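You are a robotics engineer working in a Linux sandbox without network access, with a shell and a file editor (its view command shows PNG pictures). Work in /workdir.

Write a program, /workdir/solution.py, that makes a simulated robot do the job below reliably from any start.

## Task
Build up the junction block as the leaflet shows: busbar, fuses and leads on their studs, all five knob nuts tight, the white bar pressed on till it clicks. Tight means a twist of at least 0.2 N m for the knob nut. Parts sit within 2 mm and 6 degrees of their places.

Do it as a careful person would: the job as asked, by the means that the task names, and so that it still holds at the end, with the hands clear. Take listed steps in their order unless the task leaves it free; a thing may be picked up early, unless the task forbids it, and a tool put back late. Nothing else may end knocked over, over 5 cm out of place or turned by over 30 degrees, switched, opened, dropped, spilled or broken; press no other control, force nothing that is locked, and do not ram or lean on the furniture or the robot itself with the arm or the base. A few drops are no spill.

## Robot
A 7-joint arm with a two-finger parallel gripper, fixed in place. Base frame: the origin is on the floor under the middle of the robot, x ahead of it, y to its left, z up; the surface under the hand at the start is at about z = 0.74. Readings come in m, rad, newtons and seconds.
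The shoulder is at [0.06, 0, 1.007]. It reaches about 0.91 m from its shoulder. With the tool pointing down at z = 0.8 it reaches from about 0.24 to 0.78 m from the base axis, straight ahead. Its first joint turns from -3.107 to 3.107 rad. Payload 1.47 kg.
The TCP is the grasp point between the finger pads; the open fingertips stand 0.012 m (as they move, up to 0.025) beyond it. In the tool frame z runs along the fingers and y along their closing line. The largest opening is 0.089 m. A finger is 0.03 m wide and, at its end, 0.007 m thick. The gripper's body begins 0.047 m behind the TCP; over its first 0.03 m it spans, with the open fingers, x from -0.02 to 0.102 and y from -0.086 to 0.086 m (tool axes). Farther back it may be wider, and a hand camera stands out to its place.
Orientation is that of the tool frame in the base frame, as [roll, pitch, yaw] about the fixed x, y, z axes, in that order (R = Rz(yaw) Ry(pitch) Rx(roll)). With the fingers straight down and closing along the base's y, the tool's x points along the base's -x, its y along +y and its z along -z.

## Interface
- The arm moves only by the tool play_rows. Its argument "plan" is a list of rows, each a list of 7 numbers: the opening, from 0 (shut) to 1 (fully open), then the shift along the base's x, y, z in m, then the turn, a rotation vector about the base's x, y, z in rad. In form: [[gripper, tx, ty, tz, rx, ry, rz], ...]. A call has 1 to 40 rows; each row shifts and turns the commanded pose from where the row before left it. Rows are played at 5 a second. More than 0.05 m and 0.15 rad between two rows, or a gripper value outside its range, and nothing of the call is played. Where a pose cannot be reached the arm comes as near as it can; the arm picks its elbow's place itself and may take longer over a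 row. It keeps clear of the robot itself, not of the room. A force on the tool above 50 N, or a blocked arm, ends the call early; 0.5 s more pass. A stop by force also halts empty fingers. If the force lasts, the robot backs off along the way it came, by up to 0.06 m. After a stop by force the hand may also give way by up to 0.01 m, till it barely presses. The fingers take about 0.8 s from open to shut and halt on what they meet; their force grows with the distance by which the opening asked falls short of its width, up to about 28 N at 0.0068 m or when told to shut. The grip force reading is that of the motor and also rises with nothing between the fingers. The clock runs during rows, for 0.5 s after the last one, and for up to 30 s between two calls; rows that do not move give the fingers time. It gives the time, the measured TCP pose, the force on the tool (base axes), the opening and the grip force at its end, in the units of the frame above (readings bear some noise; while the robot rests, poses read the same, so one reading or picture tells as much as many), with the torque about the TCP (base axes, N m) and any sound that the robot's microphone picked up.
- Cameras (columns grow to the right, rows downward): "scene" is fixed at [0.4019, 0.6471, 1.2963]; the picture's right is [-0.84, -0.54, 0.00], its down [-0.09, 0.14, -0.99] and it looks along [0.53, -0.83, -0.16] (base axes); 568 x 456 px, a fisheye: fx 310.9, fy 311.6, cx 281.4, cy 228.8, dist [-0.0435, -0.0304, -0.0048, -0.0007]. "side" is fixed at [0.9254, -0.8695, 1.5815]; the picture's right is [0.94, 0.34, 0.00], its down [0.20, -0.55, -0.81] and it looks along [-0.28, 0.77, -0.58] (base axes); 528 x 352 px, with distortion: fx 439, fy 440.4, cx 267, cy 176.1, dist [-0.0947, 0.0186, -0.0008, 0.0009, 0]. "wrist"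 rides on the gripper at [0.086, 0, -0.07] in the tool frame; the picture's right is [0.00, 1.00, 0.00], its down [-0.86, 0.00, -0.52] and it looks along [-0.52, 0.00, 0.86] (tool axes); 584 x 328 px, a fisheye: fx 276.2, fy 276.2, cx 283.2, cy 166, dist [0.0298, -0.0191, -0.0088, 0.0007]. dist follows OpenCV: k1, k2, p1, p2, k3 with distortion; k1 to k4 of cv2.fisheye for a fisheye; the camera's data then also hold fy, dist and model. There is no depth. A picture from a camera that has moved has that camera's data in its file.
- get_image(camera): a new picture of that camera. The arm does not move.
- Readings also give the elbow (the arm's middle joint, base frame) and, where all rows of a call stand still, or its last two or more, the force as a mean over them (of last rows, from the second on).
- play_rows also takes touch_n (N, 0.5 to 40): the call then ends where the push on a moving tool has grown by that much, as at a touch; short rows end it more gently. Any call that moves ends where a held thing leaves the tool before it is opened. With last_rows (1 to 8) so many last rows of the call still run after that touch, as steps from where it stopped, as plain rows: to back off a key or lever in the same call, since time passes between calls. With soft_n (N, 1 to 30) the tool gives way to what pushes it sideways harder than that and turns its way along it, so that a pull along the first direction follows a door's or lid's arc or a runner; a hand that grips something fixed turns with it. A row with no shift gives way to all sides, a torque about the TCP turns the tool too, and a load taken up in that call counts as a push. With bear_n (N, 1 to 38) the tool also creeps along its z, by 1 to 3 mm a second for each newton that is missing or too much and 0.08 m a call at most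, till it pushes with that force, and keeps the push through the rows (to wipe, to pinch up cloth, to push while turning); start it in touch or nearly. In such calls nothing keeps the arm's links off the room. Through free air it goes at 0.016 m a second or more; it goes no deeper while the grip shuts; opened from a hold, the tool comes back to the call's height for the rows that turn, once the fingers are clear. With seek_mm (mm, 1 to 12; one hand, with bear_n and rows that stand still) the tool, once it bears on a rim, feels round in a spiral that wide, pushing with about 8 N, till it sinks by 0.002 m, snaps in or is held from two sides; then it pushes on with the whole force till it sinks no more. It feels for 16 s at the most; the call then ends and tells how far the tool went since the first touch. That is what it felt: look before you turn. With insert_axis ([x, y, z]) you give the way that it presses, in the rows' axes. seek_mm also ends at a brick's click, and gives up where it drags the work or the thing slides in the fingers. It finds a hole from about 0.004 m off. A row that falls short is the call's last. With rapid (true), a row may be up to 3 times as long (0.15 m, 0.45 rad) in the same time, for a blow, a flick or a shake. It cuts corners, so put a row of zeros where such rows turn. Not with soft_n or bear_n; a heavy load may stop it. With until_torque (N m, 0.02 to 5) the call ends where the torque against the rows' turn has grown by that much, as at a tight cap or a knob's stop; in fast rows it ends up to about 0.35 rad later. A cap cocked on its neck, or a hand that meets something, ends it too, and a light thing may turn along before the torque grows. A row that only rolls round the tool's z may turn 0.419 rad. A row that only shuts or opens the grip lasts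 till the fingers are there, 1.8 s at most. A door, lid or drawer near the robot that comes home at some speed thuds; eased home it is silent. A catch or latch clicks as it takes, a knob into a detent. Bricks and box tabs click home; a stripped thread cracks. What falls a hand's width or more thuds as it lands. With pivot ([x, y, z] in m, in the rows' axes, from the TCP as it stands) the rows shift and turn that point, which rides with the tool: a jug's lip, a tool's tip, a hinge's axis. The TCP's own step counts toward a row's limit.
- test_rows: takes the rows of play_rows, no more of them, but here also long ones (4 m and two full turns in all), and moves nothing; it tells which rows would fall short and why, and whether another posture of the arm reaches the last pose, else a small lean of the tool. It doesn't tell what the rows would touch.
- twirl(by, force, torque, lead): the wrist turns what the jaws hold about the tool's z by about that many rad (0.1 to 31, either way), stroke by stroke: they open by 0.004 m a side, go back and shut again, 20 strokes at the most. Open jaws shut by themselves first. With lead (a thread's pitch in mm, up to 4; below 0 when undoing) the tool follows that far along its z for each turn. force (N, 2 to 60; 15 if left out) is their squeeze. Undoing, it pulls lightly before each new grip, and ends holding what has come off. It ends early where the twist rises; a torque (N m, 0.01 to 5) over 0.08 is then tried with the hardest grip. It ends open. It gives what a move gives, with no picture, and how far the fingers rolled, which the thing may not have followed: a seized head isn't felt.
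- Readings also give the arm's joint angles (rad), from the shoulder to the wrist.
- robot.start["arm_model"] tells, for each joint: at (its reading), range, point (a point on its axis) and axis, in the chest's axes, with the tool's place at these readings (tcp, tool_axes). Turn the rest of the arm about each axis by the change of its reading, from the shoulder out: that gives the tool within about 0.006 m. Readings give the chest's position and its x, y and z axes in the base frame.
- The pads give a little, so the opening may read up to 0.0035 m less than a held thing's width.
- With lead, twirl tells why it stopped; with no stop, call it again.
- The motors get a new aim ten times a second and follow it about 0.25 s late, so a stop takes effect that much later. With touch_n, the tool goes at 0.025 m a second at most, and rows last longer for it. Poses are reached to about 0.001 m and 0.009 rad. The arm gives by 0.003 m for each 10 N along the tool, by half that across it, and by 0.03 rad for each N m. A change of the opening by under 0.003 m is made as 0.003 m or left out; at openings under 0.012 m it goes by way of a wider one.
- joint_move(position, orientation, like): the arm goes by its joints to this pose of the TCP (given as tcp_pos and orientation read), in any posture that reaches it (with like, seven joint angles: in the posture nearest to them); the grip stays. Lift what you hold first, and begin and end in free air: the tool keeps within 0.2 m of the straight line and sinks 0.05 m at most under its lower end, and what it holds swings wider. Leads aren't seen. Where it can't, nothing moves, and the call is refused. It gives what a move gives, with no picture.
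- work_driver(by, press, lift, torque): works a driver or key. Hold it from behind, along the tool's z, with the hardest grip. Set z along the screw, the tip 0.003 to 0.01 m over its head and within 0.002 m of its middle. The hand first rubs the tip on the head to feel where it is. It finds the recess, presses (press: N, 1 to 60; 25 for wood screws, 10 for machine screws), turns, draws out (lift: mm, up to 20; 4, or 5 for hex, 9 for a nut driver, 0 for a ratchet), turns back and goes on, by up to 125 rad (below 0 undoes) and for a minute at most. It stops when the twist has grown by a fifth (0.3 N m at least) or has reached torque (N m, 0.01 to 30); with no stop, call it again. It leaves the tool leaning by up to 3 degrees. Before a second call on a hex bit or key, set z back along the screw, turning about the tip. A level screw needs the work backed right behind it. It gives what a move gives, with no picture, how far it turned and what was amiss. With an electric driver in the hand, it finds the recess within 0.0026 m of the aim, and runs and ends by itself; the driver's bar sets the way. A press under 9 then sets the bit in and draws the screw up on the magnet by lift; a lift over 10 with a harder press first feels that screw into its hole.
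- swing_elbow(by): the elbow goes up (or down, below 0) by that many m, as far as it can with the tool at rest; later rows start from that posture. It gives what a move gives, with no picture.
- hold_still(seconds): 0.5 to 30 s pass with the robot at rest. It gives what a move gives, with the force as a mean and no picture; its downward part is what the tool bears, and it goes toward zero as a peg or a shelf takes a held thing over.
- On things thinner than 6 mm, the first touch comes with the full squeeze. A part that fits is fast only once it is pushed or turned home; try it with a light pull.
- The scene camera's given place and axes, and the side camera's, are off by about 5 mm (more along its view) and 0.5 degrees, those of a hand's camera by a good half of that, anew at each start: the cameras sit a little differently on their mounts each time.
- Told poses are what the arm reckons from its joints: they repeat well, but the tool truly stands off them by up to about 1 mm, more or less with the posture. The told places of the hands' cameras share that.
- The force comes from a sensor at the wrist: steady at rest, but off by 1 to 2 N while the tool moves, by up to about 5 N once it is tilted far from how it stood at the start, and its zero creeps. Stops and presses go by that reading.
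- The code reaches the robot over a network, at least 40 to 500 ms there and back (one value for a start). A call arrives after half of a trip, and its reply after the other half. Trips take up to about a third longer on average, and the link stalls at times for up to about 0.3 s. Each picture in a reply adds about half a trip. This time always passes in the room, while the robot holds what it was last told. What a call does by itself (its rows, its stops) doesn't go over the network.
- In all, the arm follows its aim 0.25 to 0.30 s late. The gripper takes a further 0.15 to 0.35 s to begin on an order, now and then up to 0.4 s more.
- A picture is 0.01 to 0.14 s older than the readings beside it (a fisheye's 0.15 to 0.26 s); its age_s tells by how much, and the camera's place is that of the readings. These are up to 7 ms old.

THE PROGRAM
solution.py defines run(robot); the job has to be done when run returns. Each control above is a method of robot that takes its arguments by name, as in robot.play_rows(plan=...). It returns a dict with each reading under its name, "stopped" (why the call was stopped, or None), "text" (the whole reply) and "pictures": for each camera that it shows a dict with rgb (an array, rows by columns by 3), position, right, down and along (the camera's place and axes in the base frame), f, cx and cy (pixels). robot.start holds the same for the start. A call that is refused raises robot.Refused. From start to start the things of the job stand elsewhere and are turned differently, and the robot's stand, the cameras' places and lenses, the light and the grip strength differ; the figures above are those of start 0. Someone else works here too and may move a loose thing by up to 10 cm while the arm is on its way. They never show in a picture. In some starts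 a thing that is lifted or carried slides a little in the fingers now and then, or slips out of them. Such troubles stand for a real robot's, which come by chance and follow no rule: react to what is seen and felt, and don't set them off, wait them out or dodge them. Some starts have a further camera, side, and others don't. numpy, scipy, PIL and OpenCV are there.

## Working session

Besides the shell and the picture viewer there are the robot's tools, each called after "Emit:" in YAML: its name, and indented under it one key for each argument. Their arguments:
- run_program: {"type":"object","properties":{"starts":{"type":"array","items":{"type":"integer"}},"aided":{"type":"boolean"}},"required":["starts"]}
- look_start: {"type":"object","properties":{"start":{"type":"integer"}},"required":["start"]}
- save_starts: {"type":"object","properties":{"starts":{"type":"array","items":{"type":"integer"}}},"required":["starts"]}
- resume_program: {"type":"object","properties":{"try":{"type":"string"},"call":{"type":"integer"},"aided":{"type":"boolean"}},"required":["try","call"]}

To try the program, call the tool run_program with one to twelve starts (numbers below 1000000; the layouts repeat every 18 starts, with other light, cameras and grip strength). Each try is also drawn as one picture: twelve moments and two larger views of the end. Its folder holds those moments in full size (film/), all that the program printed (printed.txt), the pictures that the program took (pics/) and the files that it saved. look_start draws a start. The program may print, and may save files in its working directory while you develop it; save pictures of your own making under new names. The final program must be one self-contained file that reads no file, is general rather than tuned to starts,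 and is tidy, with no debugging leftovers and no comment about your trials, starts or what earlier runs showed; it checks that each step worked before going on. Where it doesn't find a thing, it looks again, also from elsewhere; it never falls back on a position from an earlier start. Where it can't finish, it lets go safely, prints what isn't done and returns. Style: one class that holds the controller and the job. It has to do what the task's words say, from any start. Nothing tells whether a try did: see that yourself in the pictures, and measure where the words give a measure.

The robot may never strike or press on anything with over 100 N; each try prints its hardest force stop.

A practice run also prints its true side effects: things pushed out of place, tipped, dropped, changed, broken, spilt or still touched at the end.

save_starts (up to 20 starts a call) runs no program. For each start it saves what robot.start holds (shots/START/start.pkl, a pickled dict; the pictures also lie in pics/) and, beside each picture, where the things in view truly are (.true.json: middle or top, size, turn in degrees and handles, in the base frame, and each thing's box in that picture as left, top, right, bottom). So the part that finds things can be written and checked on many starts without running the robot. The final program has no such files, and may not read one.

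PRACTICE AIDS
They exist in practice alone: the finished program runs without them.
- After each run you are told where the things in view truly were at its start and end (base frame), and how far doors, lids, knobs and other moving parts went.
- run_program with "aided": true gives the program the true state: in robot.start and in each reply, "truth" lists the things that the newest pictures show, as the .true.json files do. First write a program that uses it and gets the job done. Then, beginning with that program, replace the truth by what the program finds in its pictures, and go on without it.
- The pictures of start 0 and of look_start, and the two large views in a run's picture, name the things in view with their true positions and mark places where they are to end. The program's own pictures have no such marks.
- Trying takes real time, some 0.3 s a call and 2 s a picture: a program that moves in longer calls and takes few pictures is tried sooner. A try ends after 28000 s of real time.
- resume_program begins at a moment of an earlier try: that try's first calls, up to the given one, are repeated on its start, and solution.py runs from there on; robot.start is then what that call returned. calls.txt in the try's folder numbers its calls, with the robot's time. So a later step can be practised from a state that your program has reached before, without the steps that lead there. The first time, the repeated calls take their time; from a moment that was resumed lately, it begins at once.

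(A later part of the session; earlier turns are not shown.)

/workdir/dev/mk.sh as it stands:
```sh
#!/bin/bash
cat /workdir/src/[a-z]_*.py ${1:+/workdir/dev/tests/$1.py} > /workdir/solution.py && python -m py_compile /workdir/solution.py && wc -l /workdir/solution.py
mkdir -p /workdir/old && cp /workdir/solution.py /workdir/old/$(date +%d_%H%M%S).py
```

```bash
cd /workdir; cat src/z_dev.py; cat dev/tests/cur.py; cat dev/ed.py; cat dev/summ.py
```

```text
# ---- development only
import pickle, time, traceback, sys, zlib
np.set_printoptions(precision=2, suppress=True, linewidth=200)
LOG = []
TRACE = []
OUT = [None]


def say(*a):
    OUT[0].write(' '.join(str(x) for x in a) + '\n'); OUT[0].flush()


def p6(T):
    return f'[{T[0,3]:.1f} {T[1,3]:.1f} {T[2,3]:.1f} | {np.degrees(rotation_vector(T)).round(1)}]'


def true_error(name, pose, frame=np.eye(4)):
    truth = next((e[2]['truth'] for e in LOG[::-1] if e[0] == 'get_image' and e[2].get('truth')), [])
    words = name.replace('bar', 'clamp').replace('busclamp', 'busbar').split()
    c = carried(pose, SHAPES[name].middle)
    cand = [t for t in truth if all(w in t['name'] for w in words) and 'board' not in t['name']]
    if not cand: return ''
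    t = min(cand, key=lambda t: norm(1000 * np.array(t['centre']) - c))
    return f'TRUE {((1000 * np.array(t["centre"]) - c) @ frame[:3, :3]).round(1)} tilt {t.get("tilt")}'


def trace(tag, *a):
    J = a[-1]; r = J.reply; head = f'#{len(LOG)} t={r["t"]:.0f} {tag}'
    F = f'F={np.round(r.get("mean force", r["ft_force"]), 1)} Tz={r["ft_torque"][2]:.2f} w={J.width:.1f}'
    if tag == 'identify':
        b = a[1]
        say(head, a[0], 'none' if b is None else f'at {carried(b.pose, SHAPES[a[0]].middle).round(1)} yaw {np.degrees(bearing(b.pose[:,0])):.0f} tilt {np.degrees(tilt(b.pose)):.1f} list {np.degrees(list_angle(b.pose)):.0f} sup {b.support:.2f} right {b.fill.right:.2f} news {b.fill.news:.2f}',
            [(int(np.degrees(tilt(f.pose))), round(float(f.merit), 2)) for f in sorted(a[2], key=lambda f: -f.merit)][:3], '' if b is None else true_error(a[0], b.pose))
        if b is not None: TRACE.append((len(LOG), tag, a[0], b.pose))
    elif tag in ('inspect', 'reference'):
        part = a[0]; pads = J.tool @ shift(z=TIP - 5); fits = [f for f in a[1:3] if hasattr(f, 'support')]
        d = [p6(inv(pads) @ f.pose @ inv(J.tool @ part.grip) @ pads) + f' {f.support:.2f}' for f in fits]
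        say(head, *d, f'px {a[3]:.1f}' if tag == 'inspect' else '', f'w={J.width:.1f}', true_error(part.name, J.tool @ part.grip, J.tool))
        TRACE.append((len(LOG), tag, part.name, fits[-1].pose)); TRACE.append((len(LOG), tag + '0', part.name, J.tool @ part.grip))
    elif tag == 'hover':
        part, fit, fill, g = a[:4]
        say(head, (carried(fit.pose, part.shape.middle) - middle(part)).round(2), f'sup {fit.support:.2f} right {fill[0].right if fill else -1:.2f} cost {g.cost:.1f} state {arm_state(g.tool)} q7 {r["joint angles"][6]}')
        TRACE.append((len(LOG), tag, part.name, fit.pose))
    elif tag in ('gripped', 'down'):
        say(head, f'short {a[1]:.1f}', F, arm_state(J.aim) if tag == 'down' else '')
    elif tag == 'thread':
        part, short, block, target = a[:4]
        say(head, f'short {short:.1f} block {(block.pose - J.block.pose)[:2, 3]} sup {block.support:.2f} off {((J.tool @ part.grip) - target)[:3, 3]}', F)
    elif tag == 'seated':
        part, fit, fill, error = a[:4]
        say(head, part.name, p6(error), f'sup {fit.support:.2f} right {fill[0].right if fill else -1:.2f}'); TRACE.append((len(LOG), tag, part.name, fit.pose))
    elif tag in ('stroke', 'twirl', 'press'):
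        extra = [l for l in r['text'].split('\n') if l.startswith(('heard', 'fingers', 'strokes'))]
        say(head, *[round(float(x), 1) if isinstance(x, float) else x for x in a[:-2]], (J.tool - a[-2])[:3, 3], F, (r['stopped'] or '')[:70], extra)
    else:
        say(head, *[round(float(x), 1) if isinstance(x, float) else x for x in a[:-1]], F)


class Recorder:
    def __init__(s, robot):
        s.robot = robot; s.start = dict(robot.start); s.Refused = robot.Refused
        if 'tcp_pos' not in s.start: s.start.update({k: v for k, v in robot.hold_still(seconds=0.5).items() if k != 'pictures'})
        if 'wrist' not in (s.start.get('pictures') or {}): s.start['pictures'] = robot.get_image(camera='wrist')['pictures']

    def __getattr__(s, name):
        def call(**k):
            r = getattr(s.robot, name)(**k)
            LOG.append((name, k, r))
            if name != 'test_rows' and name != 'get_image':
                odd = [l for l in r['text'].split('\n') if l.startswith('heard')]
                if odd or (r['stopped'] and 'as much as was asked' not in r['stopped']):
                    say(f'#{len(LOG)} t={r["t"]:.0f} !!', name, (r['stopped'] or '')[:160], odd, r['tcp_pos'], r['grip_width'])
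            elif name == 'test_rows' and 'would fall short' in r:
                say(f'#{len(LOG)} test_rows', str(r['would fall short'])[:200])
            return r
        return call


def run(robot):
    import builtins
    OUT[0] = open('trace.txt', 'w')
    globals()['print'] = lambda *a: (say(f'#{len(LOG)} PRINT', *a), builtins.print(*a))
    t = time.process_time()
    job = JunctionBlockJob(Recorder(robot))
    try:
        script(job) if 'script' in globals() else job.run()
    except Exception:
        say(traceback.format_exc()); builtins.print(traceback.format_exc()[-600:])
    finally:
        say('cpu', time.process_time() - t, 'table', job.table_z, 'mount', p6(job.mount), 'block', job.block and p6(job.block.pose))
        pickle.dump(dict(start=job.robot.start, log=LOG, trace=TRACE, mount=job.mount, balance=job.balance, things=[(t.name, t.pose, t.done) for t in job.things], table=job.table_z, state={k: getattr(job, k) for k in ('things', 'table', 'block', 'mount', 'balance', 'table_z')}), open('log.pkl', 'wb'))


def restore(J, run):
    S = pickle.load(open(f'/workdir/runs/{run}/log.pkl', 'rb'))['state']
    J.table, J.mount, J.balance, J.table_z = S['table'], S['mount'], S['balance'], S['table_z']
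    for t in S['things']:
        a = J.add(t.name, leaflet_model('any') if t.name == 'leaflet' else SHAPES.get(t.name, t.shape), t.pose); a.done = t.done
        if t.name == 'block': J.block = a
    J.opening = J.width


def upset(J, part, hold, lean):
    """Practice only: lays a part on its side."""
    way = Record(hold=hold, heading=bearing(part.pose[:, 0]), pitch=0, aside=0, along=0, skew=0)
    keep = globals()['ways_to_grip']
    globals()['ways_to_grip'] = lambda p: [[way, Record(**{**vars(way), 'heading': way.heading + pi})]]
    try: J.take_hold(part); J.rise(35)
    finally: globals()['ways_to_grip'] = keep
    cloud = J.cloud()
    for x, y, heading in J.free_patches(part, 0):
        for s in (1, -1):
            pose = resting(part.shape, hand(heading) @ part.grip @ turn(x=s * lean), x, y, J.table_z)
            tool = pose @ inv(part.grip)
            if in_reach(tool) and arm_state(tool)[5] > -0.6 and J.clearance(tool, J.width + 10, cloud, part) > 18 and J.travel(shift(z=55) @ tool, tool):
                say('upset', J.lower(tool, 6, 3)); J.release(); return




def tell(J, tag):
    J.look(); t = [x for x in LOG[-1][2]['truth'] if 'clamp' in x['name']]
    say(len(LOG), 'TELL', tag, t and (t[0]['centre'], t[0]['tilt']))


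def tip_over(self, bar, below, lift, sign):
    heading = bearing(bar.pose[:, 0]) + sign * pi / 2
    frame = shift(*middle(bar)[:2], lowest(bar)) @ turn(z=heading)
    half, _, height = carried(inv(frame) @ bar.pose, bar.shape.corners).max(0)
    touch = np.array([-2 * half, 0, height - below])
    path = [touch - (4, 0, 0)] + [carried(turn(y=a), touch) for a in np.linspace(0, 1.2, 9)]
    path = [(x, y, touch[2] + lift * (z - touch[2])) for x, y, z in path]
    for roll in (0, pi):
        tools = [frame @ shift(half - 15, 0, TIP) @ shift(*p) @ hand(roll) for p in path]
        self.opening = 30
        if all(map(in_reach, tools)) and self.travel(shift(z=35) @ tools[0], tools[0]):
            self.lower(tools[0], 0, 3)
            self.play(tools[1:], touch_n=6)
            self.rise(35)
            bar.pose = about(middle(bar), frame @ turn(y=pi / 2) @ inv(frame) @ shift(*frame[:3, 3]) @ shift(*-carried(frame @ turn(y=pi / 2) @ inv(frame), frame[:3, 3]) )) @ bar.pose if False else frame @ about(np.array([half, 0, 0]), turn(y=pi / 2)) @ inv(frame) @ bar.pose
            return True


def script(J):
    restore(J, '036_start104')
    bar = next(t for t in J.things if t.name == 'bar')
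    bar.pose, bar.setbacks = J.block.pose @ STEPS[-1][1] @ half_turn(bar.shape, (1, 0, 0)), 1
    J.to_do = STEPS[-1:]
    J.locate(bar); bar.pose = J.block.pose @ STEPS[-1][1]; J.take_hold(bar); J.rise(35); J.put_down()
    for k, (below, lift) in enumerate([(4, 1), (4, 1), (2, 0), (2, 0), (3, 0.6), (3, 0.6), (6, 1), (6, 1), (3, 1), (3, 1)]):
        J.unwind(); J.locate(bar)
        tip_over(J, bar, below, lift, 1 if k % 4 < 2 else -1); tell(J, (below, lift))
import re
def sub(path,old,new,count=1):
    p='/workdir/src/'+path; s=open(p).read()
    assert s.count(old)>=1,('missing',old[:70])
    assert count!=1 or s.count(old)==1,('multiple',old[:70])
    open(p,'w').write(s.replace(old,new))
def method(name,new,path='c_job.py',indent='    '):
    p='/workdir/src/'+path; s=open(p).read()
    m=re.search(r'^'+indent+r'def '+name+r'\(.*?(?=^\n+(?:'+indent+r'def |'+indent+r'# ---|def |class |# ---|[A-Z_]+ =)|\Z)',s,re.S|re.M)
    assert m,name
    if indent and new.strip('\n').startswith('def'):
        import textwrap; new=textwrap.indent(new,indent)
    open(p,'w').write(s[:m.start()]+(new.strip('\n')+'\n' if new else '')+s[m.end()+(0 if new else 1):])
import sys,glob,re
for d in sorted(sum([glob.glob('/workdir/runs/'+a) for a in sys.argv[1:]],[])):
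    L=open(d+'/trace.txt').read().split('\n'); out=[]; last=''
    for l in L:
        w=l.split()
        if len(w)<3: continue
        f=lambda key:float(re.search(key+r' (-?[\d.]+)',l).group(1))
        if w[1]=='PRINT' and 'built up' not in l: out.append(w[0]+' '+' '.join(w[2:])[:70])
        elif w[2]=='identify':
            last=' '.join(w[3:5]).replace(' at','')
            if 'none' in l or f('sup')<.29 or f('right')<.76: out.append(f'{w[0]} weak id {last} '+('none' if 'none' in l else f'sup {f("sup")} right {f("right")}'))
        elif w[2]=='hover' and (f('sup')<.25 or f('right')<.65): out.append(f'{w[0]} hover {last} sup {f("sup")} right {f("right")}')
        elif w[2]=='gripped' and f('short')>0: out.append(f'{w[0]} grip short {f("short")} {last}')
        elif w[2]=='thread' and f('short')>(12 if 'nut' in last else 8 if last=='bar' else 4): out.append(f'{w[0]} thread {last} short {f("short")}')
        elif w[2]=='start' and w[3:5]!=['True','True']: out.append(f'{w[0]} start {w[3:7]}')
        elif w[2]=='stroke' and w[4]!='True': out.append(f'{w[0]} stroke stop left {w[3]}')
        elif w[2]=='twirl' and 'torque asked' not in l: out.append(f'{w[0]} twirl again')
        elif w[2]=='press' and not('snap' in l and w[3]=='24'): out.append(f'{w[0]} press {w[3]} {"snap" in l}')
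        elif w[2]=='seated' and (f('sup')<.27 or f('right')<.72): out.append(f'{w[0]} seated {last} sup {f("sup")} right {f("right")}')
        elif w[2] in('down','wipe','unwind'): out.append(f'{w[0]} {w[2]} {last}')
        elif 'Traceback' in l: out.append('CRASH')
    print(d[-12:],L[-2][:32],'|','; '.join(out))
```

```bash
cd /workdir; dev/mk.sh; sed -n 1,200p dev/mock.py; (OMP_NUM_THREADS=1 timeout 550 python dev/mock.py 0 0 1 2 3 4 5 6 7 8 > /tmp/m1.txt 2>&1 &  OMP_NUM_THREADS=1 timeout 550 python dev/mock.py 0 9 10 11 12 13 14 15 16 17 > /tmp/m2.txt 2>&1; wait); cat /tmp/m1.txt /tmp/m2.txt | cut -c1-250
```

```text
1634 /workdir/solution.py
"""Kinematic stand-in: perfect sight, no physics. Finds planning dead ends."""
import sys; sys.path.insert(0,'/workdir/dev')
from lib import *
import copy
sol.trace=lambda *a:None
sol.fit_edges=lambda shape,pose,*a,**k: Record(pose=pose,mount=np.eye(4),support=1.)
sol.match=lambda shape,poses,*a,**k:[Record(pose=poses[0],right=1,news=1,score=1)]
BARE=model(leaflet_model('any').solids,6.).skin
class Rob:
    Refused=type('Refused',(Exception,),{})
    def test_rows(s,plan): 
        assert len(plan)<=40,len(plan)
        return {}
class Mock(JunctionBlockJob):
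    def __init__(s,table,things,rng,drop=0.):
        s.robot=Rob(); s.tool=s.aim=arm_pose(0,440,1070,0,0,0); s.width=s.opening=FULL_OPENING
        s.reply={'joint angles':[0]*7,'stopped':None,'text':''}; s.mount=np.eye(4)
        st=pickle.load(open('/workdir/shots/0/start.pkl','rb')); s.camera_on_tool=JunctionBlockJob(Record(start=st)).camera_on_tool
        s.table_z=740.; s.table=table; s.things=[]; s.held=None; s.to_do=list(STEPS); s.rng=rng; s.events=[]; s.drop=drop; s.target=None; s.near={}; s.rows_n=0; s.picks=0
        for t in things:
            a=s.add(t.name,leaflet_model('any') if t.name=='leaflet' else SHAPES.get(t.name,t.shape),t.pose.copy())
            if t.name=='block': s.block=a
    def look(s): return None
    def check_grip(s,v): pass
    def fit_grip(s,view,fr,move=None): return Record(pose=s.tool@s.held.grip,support=1)
    def identify(s,part,views):
        s.target=part
        if len(views)<2: s.events.append(f'{part.name}: {len(views)} views')
        return True
    def play(s,poses,still=0,**o):
        cloud={n:np.vstack([carried(t.pose,BARE if t.name=='leaflet' else t.shape.skin) for t in s.known(s.held,s.target) if (t.name=='leaflet')==(n=='leaflet') and t.name!='board']) for n in ('leaflet','rest')}
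        for p in poses:
            s.rows_n+=1
            r=s.rows([s.aim,p])[0]; assert norm(r[1:4])<=0.05 and (norm(r[4:])<=0.15 or (norm(r[4:])<=0.419 and abs(np.dot(r[4:],p[:3,2]))/norm(r[4:])>.999)),r
            if norm(wrist(p)-SHOULDER)>647.3: s.reply['text']='out of reach'; s.tool=s.aim; s.events.append('out of reach'); return False
            s.aim=s.tool=p
            for n,c in cloud.items():
                if n=='leaflet' or s.rows_n%3==0:
                    g=s.clearance(p,max(s.opening,s.width),c)
                    if g<s.near.get(n,(99,))[0]: s.near[n]=(round(float(g),1),s.to_do[0][0] if s.to_do else '',sys._getframe(1).f_code.co_name,sys._getframe(2).f_code.co_name)
        s.reply['text']=''
        if s.opening>0 or not s.held and sys._getframe(1).f_code.co_name=='glide': s.width=s.opening
        return True
    def lower(s,goal,beyond,touch): return JunctionBlockJob.lower(s,goal,0,touch)
    def grasps(s,part,pose=None,lists=None):
        for g in JunctionBlockJob.grasps(s,part,pose,lists):
            if lists is None: s.last=g
            yield g
    def set_opening(s,o):
        s.opening=min(o,FULL_OPENING); s.width=s.opening or getattr(s,'last',Record(width=0)).width
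    def roll_upright(s,part):
        if not JunctionBlockJob.roll_upright(s,part): return False
        s.events.append('roll'); part.pose=resting(part.shape,turn(z=bearing(part.pose[:,0])),*middle(part)[:2],740); return True
    def drag_out(s,part):
        p=part.pose; JunctionBlockJob.drag_out(s,part); s.events.append(f'drag {part.name} {norm(p-part.pose):.0f}')
    def bear(s,f,r): s.heard="snap"
    def start_thread(s):
        a=s.aim; assert s.play(s.stroke(a,STROKE)); return True
    def tighten(s,place): pass
    def run_down(s,nut,place):
        s.held=None; s.set_opening(40); a=shift(z=place[2,3]-(s.aim@nut.grip)[2,3])@s.aim
        s.play([a]+[a@turn(z=-k*STROKE/12) for k in range(1,13)]); nut.pose=place; s.rise(40)
    def press_home(s,part,place):
        JunctionBlockJob.press_home(s,part,place)
    def is_seated(s,part,place): return True
    def take_hold(s,part):
        s.picks+=1; JunctionBlockJob.take_hold(s,part)
        if s.rng.random()<s.drop:
            s.rise(35); s.held=None; s.width=0; s.scatter(part,True); raise RuntimeError('dropped')
    def scatter(s,part,tumble):
        cloud=s.cloud(part)
        for k in range(200):
            c=middle(part)[:2]+s.rng.uniform(-70,70,2)
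            if part.name=='nut': att=turn(y=s.rng.choice([0,pi,1.23]))
            else: att=turn(x=s.rng.choice(part.kind.lists) if tumble else 0)
            pose=resting(part.shape,turn(z=s.rng.uniform(0,2*pi))@att,*c,740)
            sk=carried(pose,part.shape.skin)[::5]
            from scipy.spatial import cKDTree
            if cKDTree(cloud[:,:2]).query(sk[:,:2])[0].min()>2 and norm(c-SHOULDER[:2])<840 and (abs(carried(inv(s.table.pose),sk))[:,:2]<s.table.shape.high[:2]).all(): part.pose=pose; return
    def release(s):
        part=s.held; JunctionBlockJob.release(s)
        if part and lowest(part)<745:
            p=part.pose; c=middle(part)
            if part.name=='nut':
                t=tilt(p); t=0 if t<.55 else pi if t>2.4 else 1.23; att=turn(z=bearing(p[:,2]))@turn(y=t)
            else:
                l=list_angle(p); L=np.array(tuple(part.kind.lists)+((-pi/2,pi) if part.name=='bar' else ())); l=L[abs(wrapped(L-l)).argmin()]
                att=turn(z=bearing(p[:,0]))@turn(x=l if part.name!='bar' else l%pi)
            part.pose=resting(part.shape,att,*c[:2],740)
def world(n):
    table,things=pickle.load(open(f'/workdir/v/world{n+18}.pkl','rb'))
    if n==16: things.append(Record(name='nut',shape=SHAPES['nut'],pose=shift(578,361,748)))
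    if n==5:
        for t in truths(n+18):
            c=np.array(t['centre'])*1e3
            if t['name']=='knob nut' and min(norm(middle(x)-c) for x in things if x.name=='nut')>25: things.append(Record(name='nut',shape=SHAPES['nut'],pose=shift(*c[:2],740)))
    for t in truths(n+18):
        if t['name']=='knob nut':
            c=np.array(t['centre'])*1e3; th=min((x for x in things if x.name=='nut'),key=lambda x:norm(middle(x)-c))
            th.pose=resting(SHAPES['nut'],turn(z=1.+n)@turn(y=np.radians(t['tilt'])),*c[:2],740+(8 if c[2]>759 else 0))
    b=[t for t in things if t.name=='block'][0]
    if n==5: b.pose=shift(745.3,149.7,740)
    if n==3: b.pose=shift(598,-456,740)@turn(z=-pi/4)
    if n==4:
        R=load_run('035_start94')['state']; b.pose=R['block'].pose; things=[t for t in things if t.name!='leaflet']+[Record(name=t.name,shape=t.shape,pose=t.pose) for t in R['things'] if t.name=='leaflet']
    return table,things
if __name__=='__main__':
    drop=float(sys.argv[1])
    for n in map(int,sys.argv[2:]):
        J=Mock(*world(n%18),np.random.default_rng(n),drop); out=[]; sol.print=lambda *a:out.append(' '.join(a)); t=time.time()
        J.take_stock=lambda:None
        J.run()
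        import collections
        print(n,'OK' if not J.to_do else 'FAIL','picks',J.picks,J.near,dict(collections.Counter([o for o in out if 'built' not in o and 'dropped' not in o]+J.events)),'%.0fs'%(time.time()-t),flush=True)
        if J.to_do: pickle.dump((J.table,J.things),open(f'/workdir/v/fail{n}.pkl','wb'))
0 OK picks 17 {'rest': (2.1, 'yellow fuse', 'lower', 'lower'), 'leaflet': (22.5, 'red lead', 'glide', 'travel')} {} 71s
1 OK picks 14 {'rest': (1.5, 'busbar', 'lower', 'lower'), 'leaflet': (16.9, 'nut', 'lower', 'lower')} {} 31s
2 OK picks 15 {'rest': (1.5, 'busbar', 'lower', 'lower'), 'leaflet': (16.6, 'blue lead', 'lower', 'lower')} {} 45s
3 OK picks 16 {'rest': (0.5, 'busbar', 'lower', 'lower'), 'leaflet': (34.9, 'nut', 'lower', 'lower')} {} 44s
4 OK picks 18 {'rest': (1.5, 'busbar', 'lower', 'lower'), 'leaflet': (20.5, 'nut', 'lower', 'lower')} {} 65s
5 OK picks 19 {'rest': (0.0, 'busbar', 'lower', 'lower'), 'leaflet': (27.9, 'busbar', 'glide', 'travel')} {} 66s
6 OK picks 12 {'rest': (0.0, 'busbar', 'lower', 'lower'), 'leaflet': (8.1, 'bar', 'glide', 'travel')} {} 58s
7 OK picks 16 {'rest': (0.0, 'busbar', 'lower', 'lower'), 'leaflet': (29.6, 'blue fuse', 'glide', 'travel')} {} 25s
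8 OK picks 19 {'rest': (1.5, 'busbar', 'lower', 'lower'), 'leaflet': (14.9, 'nut', 'lower', 'lower')} {} 130s
9 OK picks 13 {'rest': (1.5, 'busbar', 'lower', 'lower'), 'leaflet': (25.9, 'nut', 'glide', 'travel')} {} 30s
10 OK picks 14 {'rest': (1.5, 'busbar', 'lower', 'lower'), 'leaflet': (34.3, 'bar', 'lower', 'lower')} {} 28s
11 OK picks 14 {'rest': (1.5, 'busbar', 'lower', 'lower'), 'leaflet': (22.9, 'nut', 'lower', 'lower')} {} 33s
12 OK picks 12 {'rest': (0.0, 'busbar', 'lower', 'lower'), 'leaflet': (17.5, 'nut', 'lower', 'lower')} {} 31s
13 OK picks 16 {'rest': (0.0, 'busbar', 'lower', 'lower'), 'leaflet': (14.0, 'nut', 'lower', 'lower')} {} 40s
14 OK picks 15 {'rest': (0.0, 'busbar', 'lower', 'lower'), 'leaflet': (19.3, 'nut', 'lower', 'lower')} {} 47s
15 OK picks 15 {'rest': (1.5, 'busbar', 'lower', 'lower'), 'leaflet': (27.8, 'nut', 'lower', 'lower')} {} 80s
16 OK picks 15 {'rest': (1.5, 'busbar', 'lower', 'lower'), 'leaflet': (23.7, 'nut', 'lower', 'lower')} {} 31s
17 OK picks 14 {'rest': (0.0, 'busbar', 'lower', 'lower'), 'leaflet': (30.5, 'nut', 'lower', 'lower')} {} 24s
```

Emit:
run_program:
  starts: [101,104,106,112,113,114,115,116,117,118,119,120]
  aided: true

```text
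start 101: the program ran to its end; ended at 1417 s after 725 calls; force stops 0; side effects: none; picture: runs/041_start101/film.png
truly, at the start (base frame, m): copper busbar middle [0.384, -0.44, 0.759], turned -133.0 degrees; yellow strip fuse middle [0.208, -0.398, 0.747], turned 26.0 degrees; blue strip fuse middle [0.364, -0.189, 0.747], turned -16.0 degrees; red battery lead middle [0.608, -0.013, 0.746], turned -135.0 degrees; yellow battery lead middle [0.739, 0.022, 0.746], turned 46.0 degrees; blue battery lead middle [0.903, -0.113, 0.746], turned -87.0 degrees; knob nut middle [0.64, -0.373, 0.754], turned 160.0 degrees; knob nut middle [0.501, -0.411, 0.754], turned -108.0 degrees; knob nut middle [0.395, -0.521, 0.754], turned -84.0 degrees; knob nut middle [0.217, -0.527, 0.754], turned -6.0 degrees; knob nut middle [0.444, -0.136, 0.754], turned -57.0 degrees; white clamp bar middle [0.91, 0.083, 0.747], turned 126.0 degrees
truly, at the end (base frame, m): copper busbar middle [0.633, -0.279, 0.781], turned 45.0 degrees; yellow strip fuse middle [0.654, -0.223, 0.787], turned 45.0 degrees; blue strip fuse middle [0.576, -0.3, 0.787], turned 45.0 degrees; red battery lead middle [0.571, -0.217, 0.789], turned -135.0 degrees; yellow battery lead middle [0.591, -0.16, 0.791], turned -135.0 degrees; blue battery lead middle [0.513, -0.238, 0.791], turned -135.0 degrees; knob nut middle [0.672, -0.241, 0.798], turned -23.0 degrees; knob nut middle [0.633, -0.279, 0.8], turned -78.0 degrees; knob nut middle [0.636, -0.205, 0.801], turned -67.0 degrees; knob nut middle [0.558, -0.282, 0.801], turned 164.0 degrees; knob nut middle [0.594, -0.318, 0.798], turned 105.0 degrees; white clamp bar middle [0.537, -0.184, 0.806], turned 45.0 degrees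; green strip fuse middle [0.297, -0.339, 0.747], turned -135.0 degrees; nut board middle [0.365, -0.422, 0.749], turned -133.0 degrees; leaflet middle [0.72, -0.501, 0.873], turned -133.0 degrees
nut: it is no longer where it was
The junction block is built up.

start 104: the program ran to its end; ended at 1400 s after 708 calls; force stops 0; side effects: none; picture: runs/041_start104/film.png
truly, at the start (base frame, m): copper busbar middle [0.511, -0.028, 0.759], turned -95.0 degrees; yellow strip fuse middle [0.601, 0.08, 0.747], turned -151.0 degrees; blue strip fuse middle [0.411, -0.201, 0.747], turned -149.0 degrees; red battery lead middle [0.456, 0.48, 0.746], turned -89.0 degrees; yellow battery lead middle [0.393, 0.391, 0.746], turned -93.0 degrees; blue battery lead middle [0.601, 0.546, 0.746], turned -73.0 degrees; knob nut middle [0.703, 0.006, 0.754], turned 44.0 degrees; knob nut middle [0.643, 0.312, 0.754], turned 70.0 degrees; knob nut middle [0.626, 0.188, 0.754], turned 62.0 degrees; knob nut middle [0.361, -0.116, 0.754], turned -154.0 degrees; knob nut middle [0.497, 0.072, 0.762], turned 151.0 degrees; white clamp bar middle [0.369, 0.653, 0.747], turned 10.0 degrees
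truly, at the end (base frame, m): copper busbar middle [0.546, 0.25, 0.781], turned 90.0 degrees; yellow strip fuse middle [0.52, 0.304, 0.787], turned 90.0 degrees; blue strip fuse middle [0.52, 0.195, 0.787], turned -90.0 degrees; red battery lead middle [0.457, 0.25, 0.789], turned -90.0 degrees; yellow battery lead middle [0.432, 0.304, 0.791], turned -90.0 degrees; blue battery lead middle [0.432, 0.196, 0.791], turned -90.0 degrees; knob nut middle [0.495, 0.305, 0.801], turned -67.0 degrees; knob nut middle [0.545, 0.25, 0.8], turned 95.0 degrees; knob nut middle [0.545, 0.305, 0.798], turned 164.0 degrees; knob nut middle [0.495, 0.195, 0.801], turned -55.0 degrees; knob nut middle [0.545, 0.195, 0.798], turned -124.0 degrees; white clamp bar middle [0.41, 0.25, 0.806], turned 90.0 degrees; green strip fuse middle [0.35, -0.03, 0.747], turned -90.0 degrees; nut board middle [0.485, -0.025, 0.749], turned -95.0 degrees; leaflet middle [0.802, 0.263, 0.873], turned -90.0 degrees
blue fuse: a move ended early (stopped in row 8: the held thing left the tool; the commanded pose is now the measured one)
blue fuse: a finger met something on the way down
blue fuse: a finger met something on the way down
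blue fuse: a finger met something on the way down
blue fuse: the jaws did not close on it
blue fuse: a finger met something on the way down
The junction block is built up.

start 106: the program ran to its end; ended at 1164 s after 603 calls; force stops 0; side effects: none; picture: runs/041_start106/film.png
truly, at the start (base frame, m): copper busbar middle [0.655, 0.175, 0.759], turned -52.0 degrees; yellow strip fuse middle [0.393, 0.177, 0.747], turned 128.0 degrees; blue strip fuse middle [0.333, 0.261, 0.747], turned -179.0 degrees; red battery lead middle [0.19, 0.509, 0.746], turned 141.0 degrees; yellow battery lead middle [0.309, 0.662, 0.746], turned 5.0 degrees; blue battery lead middle [0.152, 0.68, 0.746], turned 150.0 degrees; knob nut middle [0.685, 0.261, 0.754], turned 91.0 degrees; knob nut middle [0.574, 0.027, 0.754], turned 155.0 degrees; knob nut middle [0.578, 0.361, 0.762], turned 121.0 degrees; knob nut middle [0.554, 0.475, 0.754], turned 163.0 degrees; knob nut middle [0.633, 0.404, 0.754], turned 129.0 degrees; white clamp bar middle [0.229, 0.406, 0.747], turned -105.0 degrees; green strip fuse middle [0.552, 0.085, 0.747], turned -45.0 degrees; nut board middle [0.634, 0.159, 0.749], turned -52.0 degrees
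truly, at the end (base frame, m): copper busbar middle [0.491, 0.421, 0.781], turned 135.0 degrees; yellow strip fuse middle [0.434, 0.442, 0.787], turned 135.0 degrees; blue strip fuse middle [0.513, 0.365, 0.787], turned 135.0 degrees; red battery lead middle [0.429, 0.359, 0.789], turned -45.0 degrees; yellow battery lead middle [0.372, 0.379, 0.791], turned -44.0 degrees; blue battery lead middle [0.45, 0.301, 0.791], turned -45.0 degrees; knob nut middle [0.417, 0.424, 0.801], turned 175.0 degrees; knob nut middle [0.495, 0.346, 0.801], turned -137.0 degrees; knob nut middle [0.492, 0.421, 0.8], turned 123.0 degrees; knob nut middle [0.453, 0.46, 0.798], turned 18.0 degrees; knob nut middle [0.53, 0.382, 0.798], turned 139.0 degrees; white clamp bar middle [0.396, 0.325, 0.806], turned 135.0 degrees; green strip fuse middle [0.552, 0.085, 0.747], turned -45.0 degrees; nut board middle [0.634, 0.159, 0.749], turned -52.0 degrees; leaflet middle [0.673, 0.58, 0.873], turned -51.0 degrees
The junction block is built up.

start 112: the program ran to its end; ended at 1431 s after 677 calls; force stops 0; side effects: none; picture: runs/041_start112/film.png
truly, at the start (base frame, m): copper busbar middle [0.367, -0.551, 0.759], turned -135.0 degrees; yellow strip fuse middle [0.236, -0.355, 0.747], turned 112.0 degrees; blue strip fuse middle [0.319, -0.28, 0.747], turned 53.0 degrees; red battery lead middle [0.608, -0.158, 0.746], turned -129.0 degrees; yellow battery lead middle [0.718, -0.119, 0.746], turned 66.0 degrees; blue battery lead middle [0.765, 0.022, 0.746], turned -111.0 degrees; knob nut middle [0.65, -0.467, 0.754], turned -134.0 degrees; knob nut middle [0.547, -0.503, 0.754], turned -158.0 degrees; knob nut middle [0.274, -0.67, 0.754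], turned -169.0 degrees; knob nut middle [0.318, -0.372, 0.754], turned -141.0 degrees; knob nut middle [0.481, -0.519, 0.754], turned -79.0 degrees; white clamp bar middle [0.815, -0.258, 0.747], turned -130.0 degrees; green strip fuse middle [0.262, -0.445, 0.747], turned -135.0 degrees; nut board middle [0.348, -0.532, 0.749], turned -135.0 degrees
truly, at the end (base frame, m): copper busbar middle [0.597, -0.386, 0.781], turned 45.0 degrees; yellow strip fuse middle [0.619, -0.329, 0.787], turned -135.0 degrees; blue strip fuse middle [0.541, -0.407, 0.787], turned 45.0 degrees; red battery lead middle [0.536, -0.323, 0.789], turned -135.0 degrees; yellow battery lead middle [0.556, -0.266, 0.791], turned -135.0 degrees; blue battery lead middle [0.479, -0.344, 0.791], turned -136.0 degrees; knob nut middle [0.601, -0.311, 0.801], turned -168.0 degrees; knob nut middle [0.637, -0.347, 0.798], turned -115.0 degrees; knob nut middle [0.523, -0.389, 0.801], turned -83.0 degrees; knob nut middle [0.559, -0.424, 0.798], turned -40.0 degrees; knob nut middle [0.598, -0.386, 0.8], turned 25.0 degrees; white clamp bar middle [0.502, -0.29, 0.806], turned -135.0 degrees; green strip fuse middle [0.262, -0.445, 0.747], turned -135.0 degrees; nut board middle [0.348, -0.532, 0.749], turned -135.0 degrees; leaflet middle [0.73, -0.561, 0.873], turned -141.0 degrees
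The junction block is built up.

start 113: the program ran to its end; ended at 1304 s after 666 calls; force stops 0; side effects: none; picture: runs/041_start113/film.png
truly, at the start (base frame, m): copper busbar middle [0.723, -0.162, 0.759], turned -71.0 degrees; yellow strip fuse middle [0.591, -0.25, 0.747], turned 176.0 degrees; blue strip fuse middle [0.487, -0.041, 0.747], turned -145.0 degrees; red battery lead middle [0.664, 0.405, 0.746], turned -97.0 degrees; yellow battery lead middle [0.525, 0.272, 0.746], turned 127.0 degrees; blue battery lead middle [0.559, 0.594, 0.746], turned 71.0 degrees; knob nut middle [0.712, 0.002, 0.754], turned 75.0 degrees; knob nut middle [0.587, -0.182, 0.753], turned 110.0 degrees; knob nut middle [0.717, -0.03, 0.754], turned 173.0 degrees; knob nut middle [0.489, 0.175, 0.754], turned -5.0 degrees; knob nut middle [0.595, -0.321, 0.754], turned 12.0 degrees; white clamp bar middle [0.728, 0.545, 0.747], turned 52.0 degrees; green strip fuse middle [0.55, -0.13, 0.747], turned -90.0 degrees; nut board middle [0.698, -0.171, 0.749], turned -71.0 degrees
truly, at the end (base frame, m): copper busbar middle [0.745, 0.15, 0.781], turned 90.0 degrees; yellow strip fuse middle [0.72, 0.205, 0.787], turned -90.0 degrees; blue strip fuse middle [0.719, 0.095, 0.787], turned -90.0 degrees; red battery lead middle [0.657, 0.15, 0.789], turned -90.0 degrees; yellow battery lead middle [0.631, 0.204, 0.791], turned -90.0 degrees; blue battery lead middle [0.631, 0.095, 0.791], turned -90.0 degrees; knob nut middle [0.695, 0.205, 0.801], turned -55.0 degrees; knob nut middle [0.745, 0.095, 0.798], turned -37.0 degrees; knob nut middle [0.745, 0.205, 0.798], turned -129.0 degrees; knob nut middle [0.745, 0.15, 0.8], turned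 13.0 degrees; knob nut middle [0.695, 0.095, 0.801], turned 118.0 degrees; white clamp bar middle [0.61, 0.15, 0.806], turned -90.0 degrees; green strip fuse middle [0.55, -0.13, 0.747], turned -90.0 degrees; leaflet middle [0.953, 0.155, 0.873], turned -101.0 degrees; nut board middle [0.698, -0.171, 0.749], turned -71.0 degrees
yellow lead: a move ended early (stopped in row 11: the held thing left the tool; the commanded pose is now the measured one)
The junction block is built up.

start 114: the program ran to its end; ended at 1280 s after 541 calls; force stops 0; side effects: none; picture: runs/041_start114/film.png
truly, at the start (base frame, m): copper busbar middle [0.546, -0.252, 0.759], turned -96.0 degrees; yellow strip fuse middle [0.354, -0.177, 0.747], turned 79.0 degrees; blue strip fuse middle [0.461, -0.51, 0.747], turned 42.0 degrees; red battery lead middle [0.498, 0.44, 0.746], turned 98.0 degrees; yellow battery lead middle [0.406, 0.155, 0.746], turned 154.0 degrees; blue battery lead middle [0.463, 0.335, 0.746], turned 84.0 degrees; knob nut middle [0.629, -0.16, 0.754], turned -132.0 degrees; knob nut middle [0.653, -0.064, 0.754], turned 130.0 degrees; knob nut middle [0.306, -0.362, 0.754], turned -172.0 degrees; knob nut middle [0.653, -0.26, 0.754], turned 81.0 degrees; knob nut middle [0.368, -0.088, 0.754], turned -73.0 degrees; white clamp bar middle [0.654, 0.169, 0.747], turned 85.0 degrees
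truly, at the end (base frame, m): copper busbar middle [0.595, -0.001, 0.781], turned -90.0 degrees; yellow strip fuse middle [0.571, 0.055, 0.787], turned 90.0 degrees; blue strip fuse middle [0.57, -0.055, 0.787], turned 90.0 degrees; red battery lead middle [0.507, 0.0, 0.789], turned -90.0 degrees; yellow battery lead middle [0.482, 0.055, 0.791], turned -90.0 degrees; blue battery lead middle [0.482, -0.055, 0.791], turned -90.0 degrees; knob nut middle [0.595, 0.0, 0.8], turned -74.0 degrees; knob nut middle [0.595, 0.055, 0.798], turned 55.0 degrees; knob nut middle [0.545, -0.055, 0.801], turned -93.0 degrees; knob nut middle [0.545, 0.055, 0.801], turned -76.0 degrees; knob nut middle [0.595, -0.055, 0.798], turned -23.0 degrees; white clamp bar middle [0.46, 0.0, 0.806], turned -90.0 degrees; nut board middle [0.52, -0.249, 0.749], turned -96.0 degrees; green strip fuse middle [0.4, -0.28, 0.747], turned -90.0 degrees; leaflet middle [0.804, -0.018, 0.873], turned -85.0 degrees
The junction block is built up.

start 115: the program ran to its end; ended at 1630 s after 776 calls; force stops 0; side effects: none; picture: runs/041_start115/film.png
truly, at the start (base frame, m): copper busbar middle [0.367, -0.48, 0.759], turned -135.0 degrees; yellow strip fuse middle [0.253, -0.621, 0.747], turned -51.0 degrees; blue strip fuse middle [0.528, -0.463, 0.747], turned 6.0 degrees; red battery lead middle [0.852, 0.013, 0.746], turned -155.0 degrees; yellow battery lead middle [0.463, -0.068, 0.746], turned 123.0 degrees; blue battery lead middle [0.796, -0.24, 0.746], turned -60.0 degrees; knob nut middle [0.175, -0.421, 0.754], turned -44.0 degrees; knob nut middle [0.284, -0.304, 0.754], turned 166.0 degrees; knob nut middle [0.235, -0.571, 0.754], turned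 -98.0 degrees; knob nut middle [0.371, -0.248, 0.754], turned -73.0 degrees; knob nut middle [0.431, -0.351, 0.754], turned 15.0 degrees; white clamp bar middle [0.654, -0.094, 0.747], turned 148.0 degrees; green strip fuse middle [0.262, -0.375, 0.747], turned -135.0 degrees; nut board middle [0.348, -0.461, 0.749], turned -135.0 degrees; leaflet middle [0.831, -0.432, 0.873], turned -137.0 degrees
truly, at the end (base frame, m): copper busbar middle [0.598, -0.315, 0.781], turned 45.0 degrees; yellow strip fuse middle [0.619, -0.258, 0.787], turned -135.0 degrees; blue strip fuse middle [0.542, -0.336, 0.787], turned 45.0 degrees; red battery lead middle [0.535, -0.253, 0.789], turned -135.0 degrees; yellow battery lead middle [0.556, -0.196, 0.791], turned -135.0 degrees; blue battery lead middle [0.479, -0.273, 0.791], turned -135.0 degrees; knob nut middle [0.601, -0.24, 0.801], turned -170.0 degrees; knob nut middle [0.559, -0.354, 0.798], turned -27.0 degrees; knob nut middle [0.523, -0.318, 0.801], turned 140.0 degrees; knob nut middle [0.598, -0.315, 0.8], turned -12.0 degrees; knob nut middle [0.637, -0.276, 0.798], turned 37.0 degrees; white clamp bar middle [0.502, -0.219, 0.806], turned -135.0 degrees; green strip fuse middle [0.262, -0.375, 0.747], turned -135.0 degrees; nut board middle [0.348, -0.461, 0.749], turned -135.0 degrees; leaflet middle [0.831, -0.432, 0.873], turned -137.0 degrees
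nut: a move ended early (stopped in row 8: the held thing left the tool; the commanded pose is now the measured one)
nut: a move ended early (stopped in row 12: the held thing left the tool; the commanded pose is now the measured one)
The junction block is built up.

start 116: the program ran to its end; ended at 1352 s after 675 calls; force stops 0; side effects: none; picture: runs/041_start116/film.png
truly, at the start (base frame, m): copper busbar middle [0.405, -0.444, 0.759], turned -141.0 degrees; yellow strip fuse middle [0.261, -0.586, 0.747], turned -35.0 degrees; blue strip fuse middle [0.497, -0.522, 0.747], turned 146.0 degrees; red battery lead middle [0.78, 0.139, 0.746], turned 74.0 degrees; yellow battery lead middle [0.616, 0.027, 0.746], turned -174.0 degrees; blue battery lead middle [0.727, -0.083, 0.746], turned 65.0 degrees; knob nut middle [0.682, -0.185, 0.762], turned -106.0 degrees; knob nut middle [0.229, -0.422, 0.754], turned 165.0 degrees; knob nut middle [0.506, -0.09, 0.754], turned 93.0 degrees; knob nut middle [0.473, -0.346, 0.757], turned 12.0 degrees; knob nut middle [0.695, -0.343, 0.754], turned -119.0 degrees; white clamp bar middle [0.785, -0.219, 0.747], turned -117.0 degrees
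truly, at the end (base frame, m): copper busbar middle [0.633, -0.28, 0.781], turned -135.0 degrees; yellow strip fuse middle [0.654, -0.222, 0.787], turned -135.0 degrees; blue strip fuse middle [0.577, -0.3, 0.787], turned -135.0 degrees; red battery lead middle [0.57, -0.217, 0.789], turned -135.0 degrees; yellow battery lead middle [0.592, -0.16, 0.791], turned -135.0 degrees; blue battery lead middle [0.514, -0.237, 0.791], turned -135.0 degrees; knob nut middle [0.672, -0.241, 0.798], turned 21.0 degrees; knob nut middle [0.636, -0.205, 0.801], turned 65.0 degrees; knob nut middle [0.633, -0.279, 0.8], turned -166.0 degrees; knob nut middle [0.558, -0.282, 0.801], turned -112.0 degrees; knob nut middle [0.594, -0.318, 0.798], turned 0.0 degrees; white clamp bar middle [0.537, -0.184, 0.806], turned -135.0 degrees; nut board middle [0.388, -0.423, 0.749], turned -141.0 degrees; green strip fuse middle [0.297, -0.339, 0.747], turned -135.0 degrees; leaflet middle [0.77, -0.464, 0.873], turned -138.0 degrees
The junction block is built up.

start 117: the program ran to its end; ended at 1071 s after 537 calls; force stops 0; side effects: none; picture: runs/041_start117/film.png
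truly, at the start (base frame, m): copper busbar middle [0.359, -0.475, 0.759], turned -125.0 degrees; yellow strip fuse middle [0.42, -0.126, 0.747], turned -32.0 degrees; blue strip fuse middle [0.451, -0.532, 0.747], turned 92.0 degrees; red battery lead middle [0.675, -0.058, 0.746], turned -166.0 degrees; yellow battery lead middle [0.485, -0.139, 0.746], turned -52.0 degrees; blue battery lead middle [0.771, 0.076, 0.746], turned 14.0 degrees; knob nut middle [0.23, -0.416, 0.754], turned 98.0 degrees; knob nut middle [0.511, -0.442, 0.754], turned 136.0 degrees; knob nut middle [0.149, -0.376, 0.754], turned -86.0 degrees; knob nut middle [0.386, -0.27, 0.754], turned 94.0 degrees; knob nut middle [0.562, -0.422, 0.754], turned 150.0 degrees; white clamp bar middle [0.754, -0.153, 0.747], turned -140.0 degrees
truly, at the end (base frame, m): copper busbar middle [0.598, -0.315, 0.781], turned -135.0 degrees; yellow strip fuse middle [0.618, -0.258, 0.787], turned 45.0 degrees; blue strip fuse middle [0.541, -0.336, 0.787], turned -135.0 degrees; red battery lead middle [0.535, -0.252, 0.789], turned -135.0 degrees; yellow battery lead middle [0.556, -0.196, 0.791], turned -135.0 degrees; blue battery lead middle [0.478, -0.274, 0.791], turned -135.0 degrees; knob nut middle [0.601, -0.24, 0.801], turned -135.0 degrees; knob nut middle [0.598, -0.315, 0.8], turned -140.0 degrees; knob nut middle [0.523, -0.318, 0.801], turned 46.0 degrees; knob nut middle [0.559, -0.354, 0.798], turned 130.0 degrees; knob nut middle [0.637, -0.276, 0.798], turned -4.0 degrees; white clamp bar middle [0.502, -0.219, 0.806], turned -135.0 degrees; green strip fuse middle [0.262, -0.375, 0.747], turned -135.0 degrees; nut board middle [0.338, -0.46, 0.749], turned -125.0 degrees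; leaflet middle [0.745, -0.476, 0.873], turned -128.0 degrees
The junction block is built up.

start 118: the program ran to its end; ended at 1349 s after 594 calls; force stops 0; side effects: none; picture: runs/041_start118/film.png
truly, at the start (base frame, m): copper busbar middle [0.423, -0.516, 0.759], turned -130.0 degrees; yellow strip fuse middle [0.152, -0.486, 0.747], turned 129.0 degrees; blue strip fuse middle [0.353, -0.232, 0.747], turned 48.0 degrees; red battery lead middle [0.537, -0.046, 0.746], turned -24.0 degrees; yellow battery lead middle [0.841, 0.058, 0.746], turned 44.0 degrees; blue battery lead middle [0.756, -0.052, 0.746], turned 48.0 degrees; knob nut middle [0.401, -0.347, 0.754], turned -157.0 degrees; knob nut middle [0.213, -0.411, 0.754], turned 58.0 degrees; knob nut middle [0.171, -0.553, 0.754], turned 43.0 degrees; knob nut middle [0.405, -0.473, 0.762], turned 154.0 degrees; knob nut middle [0.338, -0.361, 0.754], turned -107.0 degrees; white clamp bar middle [0.885, -0.158, 0.747], turned -106.0 degrees; green strip fuse middle [0.262, -0.375, 0.747], turned -135.0 degrees; nut board middle [0.402, -0.499, 0.749], turned -130.0 degrees
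truly, at the end (base frame, m): copper busbar middle [0.598, -0.315, 0.781], turned 45.0 degrees; yellow strip fuse middle [0.619, -0.259, 0.787], turned -135.0 degrees; blue strip fuse middle [0.541, -0.336, 0.787], turned 45.0 degrees; red battery lead middle [0.536, -0.252, 0.789], turned -135.0 degrees; yellow battery lead middle [0.556, -0.196, 0.791], turned -135.0 degrees; blue battery lead middle [0.479, -0.273, 0.791], turned -135.0 degrees; knob nut middle [0.637, -0.276, 0.798], turned -58.0 degrees; knob nut middle [0.601, -0.24, 0.801], turned 173.0 degrees; knob nut middle [0.523, -0.318, 0.801], turned 121.0 degrees; knob nut middle [0.598, -0.315, 0.8], turned -108.0 degrees; knob nut middle [0.559, -0.354, 0.798], turned -16.0 degrees; white clamp bar middle [0.502, -0.219, 0.806], turned 45.0 degrees; green strip fuse middle [0.262, -0.375, 0.747], turned -135.0 degrees; nut board middle [0.402, -0.499, 0.749], turned -130.0 degrees; leaflet middle [0.79, -0.492, 0.873], turned -134.0 degrees
red lead: a move ended early (stopped in row 5: the held thing left the tool; the commanded pose is now the measured one)
The junction block is built up.

start 119: the program ran to its end; ended at 1127 s after 622 calls; force stops 0; side effects: none; picture: runs/041_start119/film.png
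truly, at the start (base frame, m): copper busbar middle [0.384, -0.44, 0.759], turned -133.0 degrees; yellow strip fuse middle [0.208, -0.398, 0.747], turned 26.0 degrees; blue strip fuse middle [0.364, -0.189, 0.747], turned -16.0 degrees; red battery lead middle [0.608, -0.013, 0.746], turned -135.0 degrees; yellow battery lead middle [0.739, 0.022, 0.746], turned 46.0 degrees; blue battery lead middle [0.903, -0.113, 0.746], turned -87.0 degrees; knob nut middle [0.64, -0.373, 0.754], turned 160.0 degrees; knob nut middle [0.501, -0.411, 0.754], turned -108.0 degrees; knob nut middle [0.395, -0.521, 0.754], turned -84.0 degrees; knob nut middle [0.217, -0.527, 0.754], turned -6.0 degrees; knob nut middle [0.444, -0.136, 0.754], turned -57.0 degrees; white clamp bar middle [0.91, 0.083, 0.747], turned 126.0 degrees; green strip fuse middle [0.297, -0.339, 0.747], turned -135.0 degrees
truly, at the end (base frame, m): copper busbar middle [0.633, -0.279, 0.781], turned 45.0 degrees; yellow strip fuse middle [0.654, -0.223, 0.787], turned 45.0 degrees; blue strip fuse middle [0.577, -0.3, 0.787], turned 45.0 degrees; red battery lead middle [0.571, -0.216, 0.789], turned -135.0 degrees; yellow battery lead middle [0.592, -0.16, 0.791], turned -135.0 degrees; blue battery lead middle [0.514, -0.238, 0.791], turned -135.0 degrees; knob nut middle [0.672, -0.241, 0.798], turned -152.0 degrees; knob nut middle [0.633, -0.279, 0.8], turned -23.0 degrees; knob nut middle [0.636, -0.205, 0.801], turned -14.0 degrees; knob nut middle [0.558, -0.282, 0.801], turned 94.0 degrees; knob nut middle [0.594, -0.318, 0.798], turned 27.0 degrees; white clamp bar middle [0.537, -0.184, 0.806], turned 45.0 degrees; green strip fuse middle [0.297, -0.339, 0.747], turned -135.0 degrees;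 nut board middle [0.365, -0.422, 0.749], turned -133.0 degrees; leaflet middle [0.72, -0.501, 0.873], turned -133.0 degrees
blue fuse: it is no longer where it was
bar: a move ended early (stopped in row 5: the held thing left the tool; the commanded pose is now the measured one)
The junction block is built up.

start 120: the program ran to its end; ended at 1297 s after 549 calls; force stops 0; side effects: none; picture: runs/041_start120/film.png
truly, at the start (base frame, m): copper busbar middle [0.294, -0.52, 0.759], turned -134.0 degrees; yellow strip fuse middle [0.08, -0.636, 0.747], turned -96.0 degrees; blue strip fuse middle [0.265, -0.262, 0.747], turned -149.0 degrees; red battery lead middle [0.718, -0.102, 0.746], turned -103.0 degrees; yellow battery lead middle [0.402, -0.185, 0.746], turned -91.0 degrees; blue battery lead middle [0.632, -0.368, 0.746], turned -22.0 degrees; knob nut middle [0.262, -0.363, 0.754], turned -163.0 degrees; knob nut middle [0.471, -0.538, 0.754], turned -144.0 degrees; knob nut middle [0.325, -0.618, 0.754], turned -48.0 degrees; knob nut middle [0.429, -0.508, 0.754], turned 97.0 degrees; knob nut middle [0.211, -0.674, 0.754], turned -14.0 degrees; white clamp bar middle [0.698, -0.227, 0.747], turned -38.0 degrees; nut board middle [0.275, -0.502, 0.749], turned -134.0 degrees; green strip fuse middle [0.191, -0.445, 0.747], turned -135.0 degrees
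truly, at the end (base frame, m): copper busbar middle [0.527, -0.386, 0.781], turned -135.0 degrees; yellow strip fuse middle [0.548, -0.329, 0.787], turned -134.0 degrees; blue strip fuse middle [0.47, -0.406, 0.787], turned -135.0 degrees; red battery lead middle [0.465, -0.323, 0.789], turned -135.0 degrees; yellow battery lead middle [0.485, -0.266, 0.791], turned -135.0 degrees; blue battery lead middle [0.408, -0.343, 0.791], turned -135.0 degrees; knob nut middle [0.488, -0.424, 0.798], turned -58.0 degrees; knob nut middle [0.527, -0.386, 0.8], turned -92.0 degrees; knob nut middle [0.53, -0.311, 0.801], turned 77.0 degrees; knob nut middle [0.566, -0.347, 0.798], turned -180.0 degrees; knob nut middle [0.452, -0.389, 0.801], turned 93.0 degrees; white clamp bar middle [0.431, -0.29, 0.806], turned 45.0 degrees; nut board middle [0.275, -0.502, 0.749], turned -134.0 degrees; green strip fuse middle [0.191, -0.445, 0.747], turned -135.0 degrees; leaflet middle [0.737, -0.521, 0.873], turned -143.0 degrees
busbar: a move ended early (stopped in row 4: the held thing left the tool; the commanded pose is now the measured one)
red lead: it is no longer where it was
The junction block is built up.
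```

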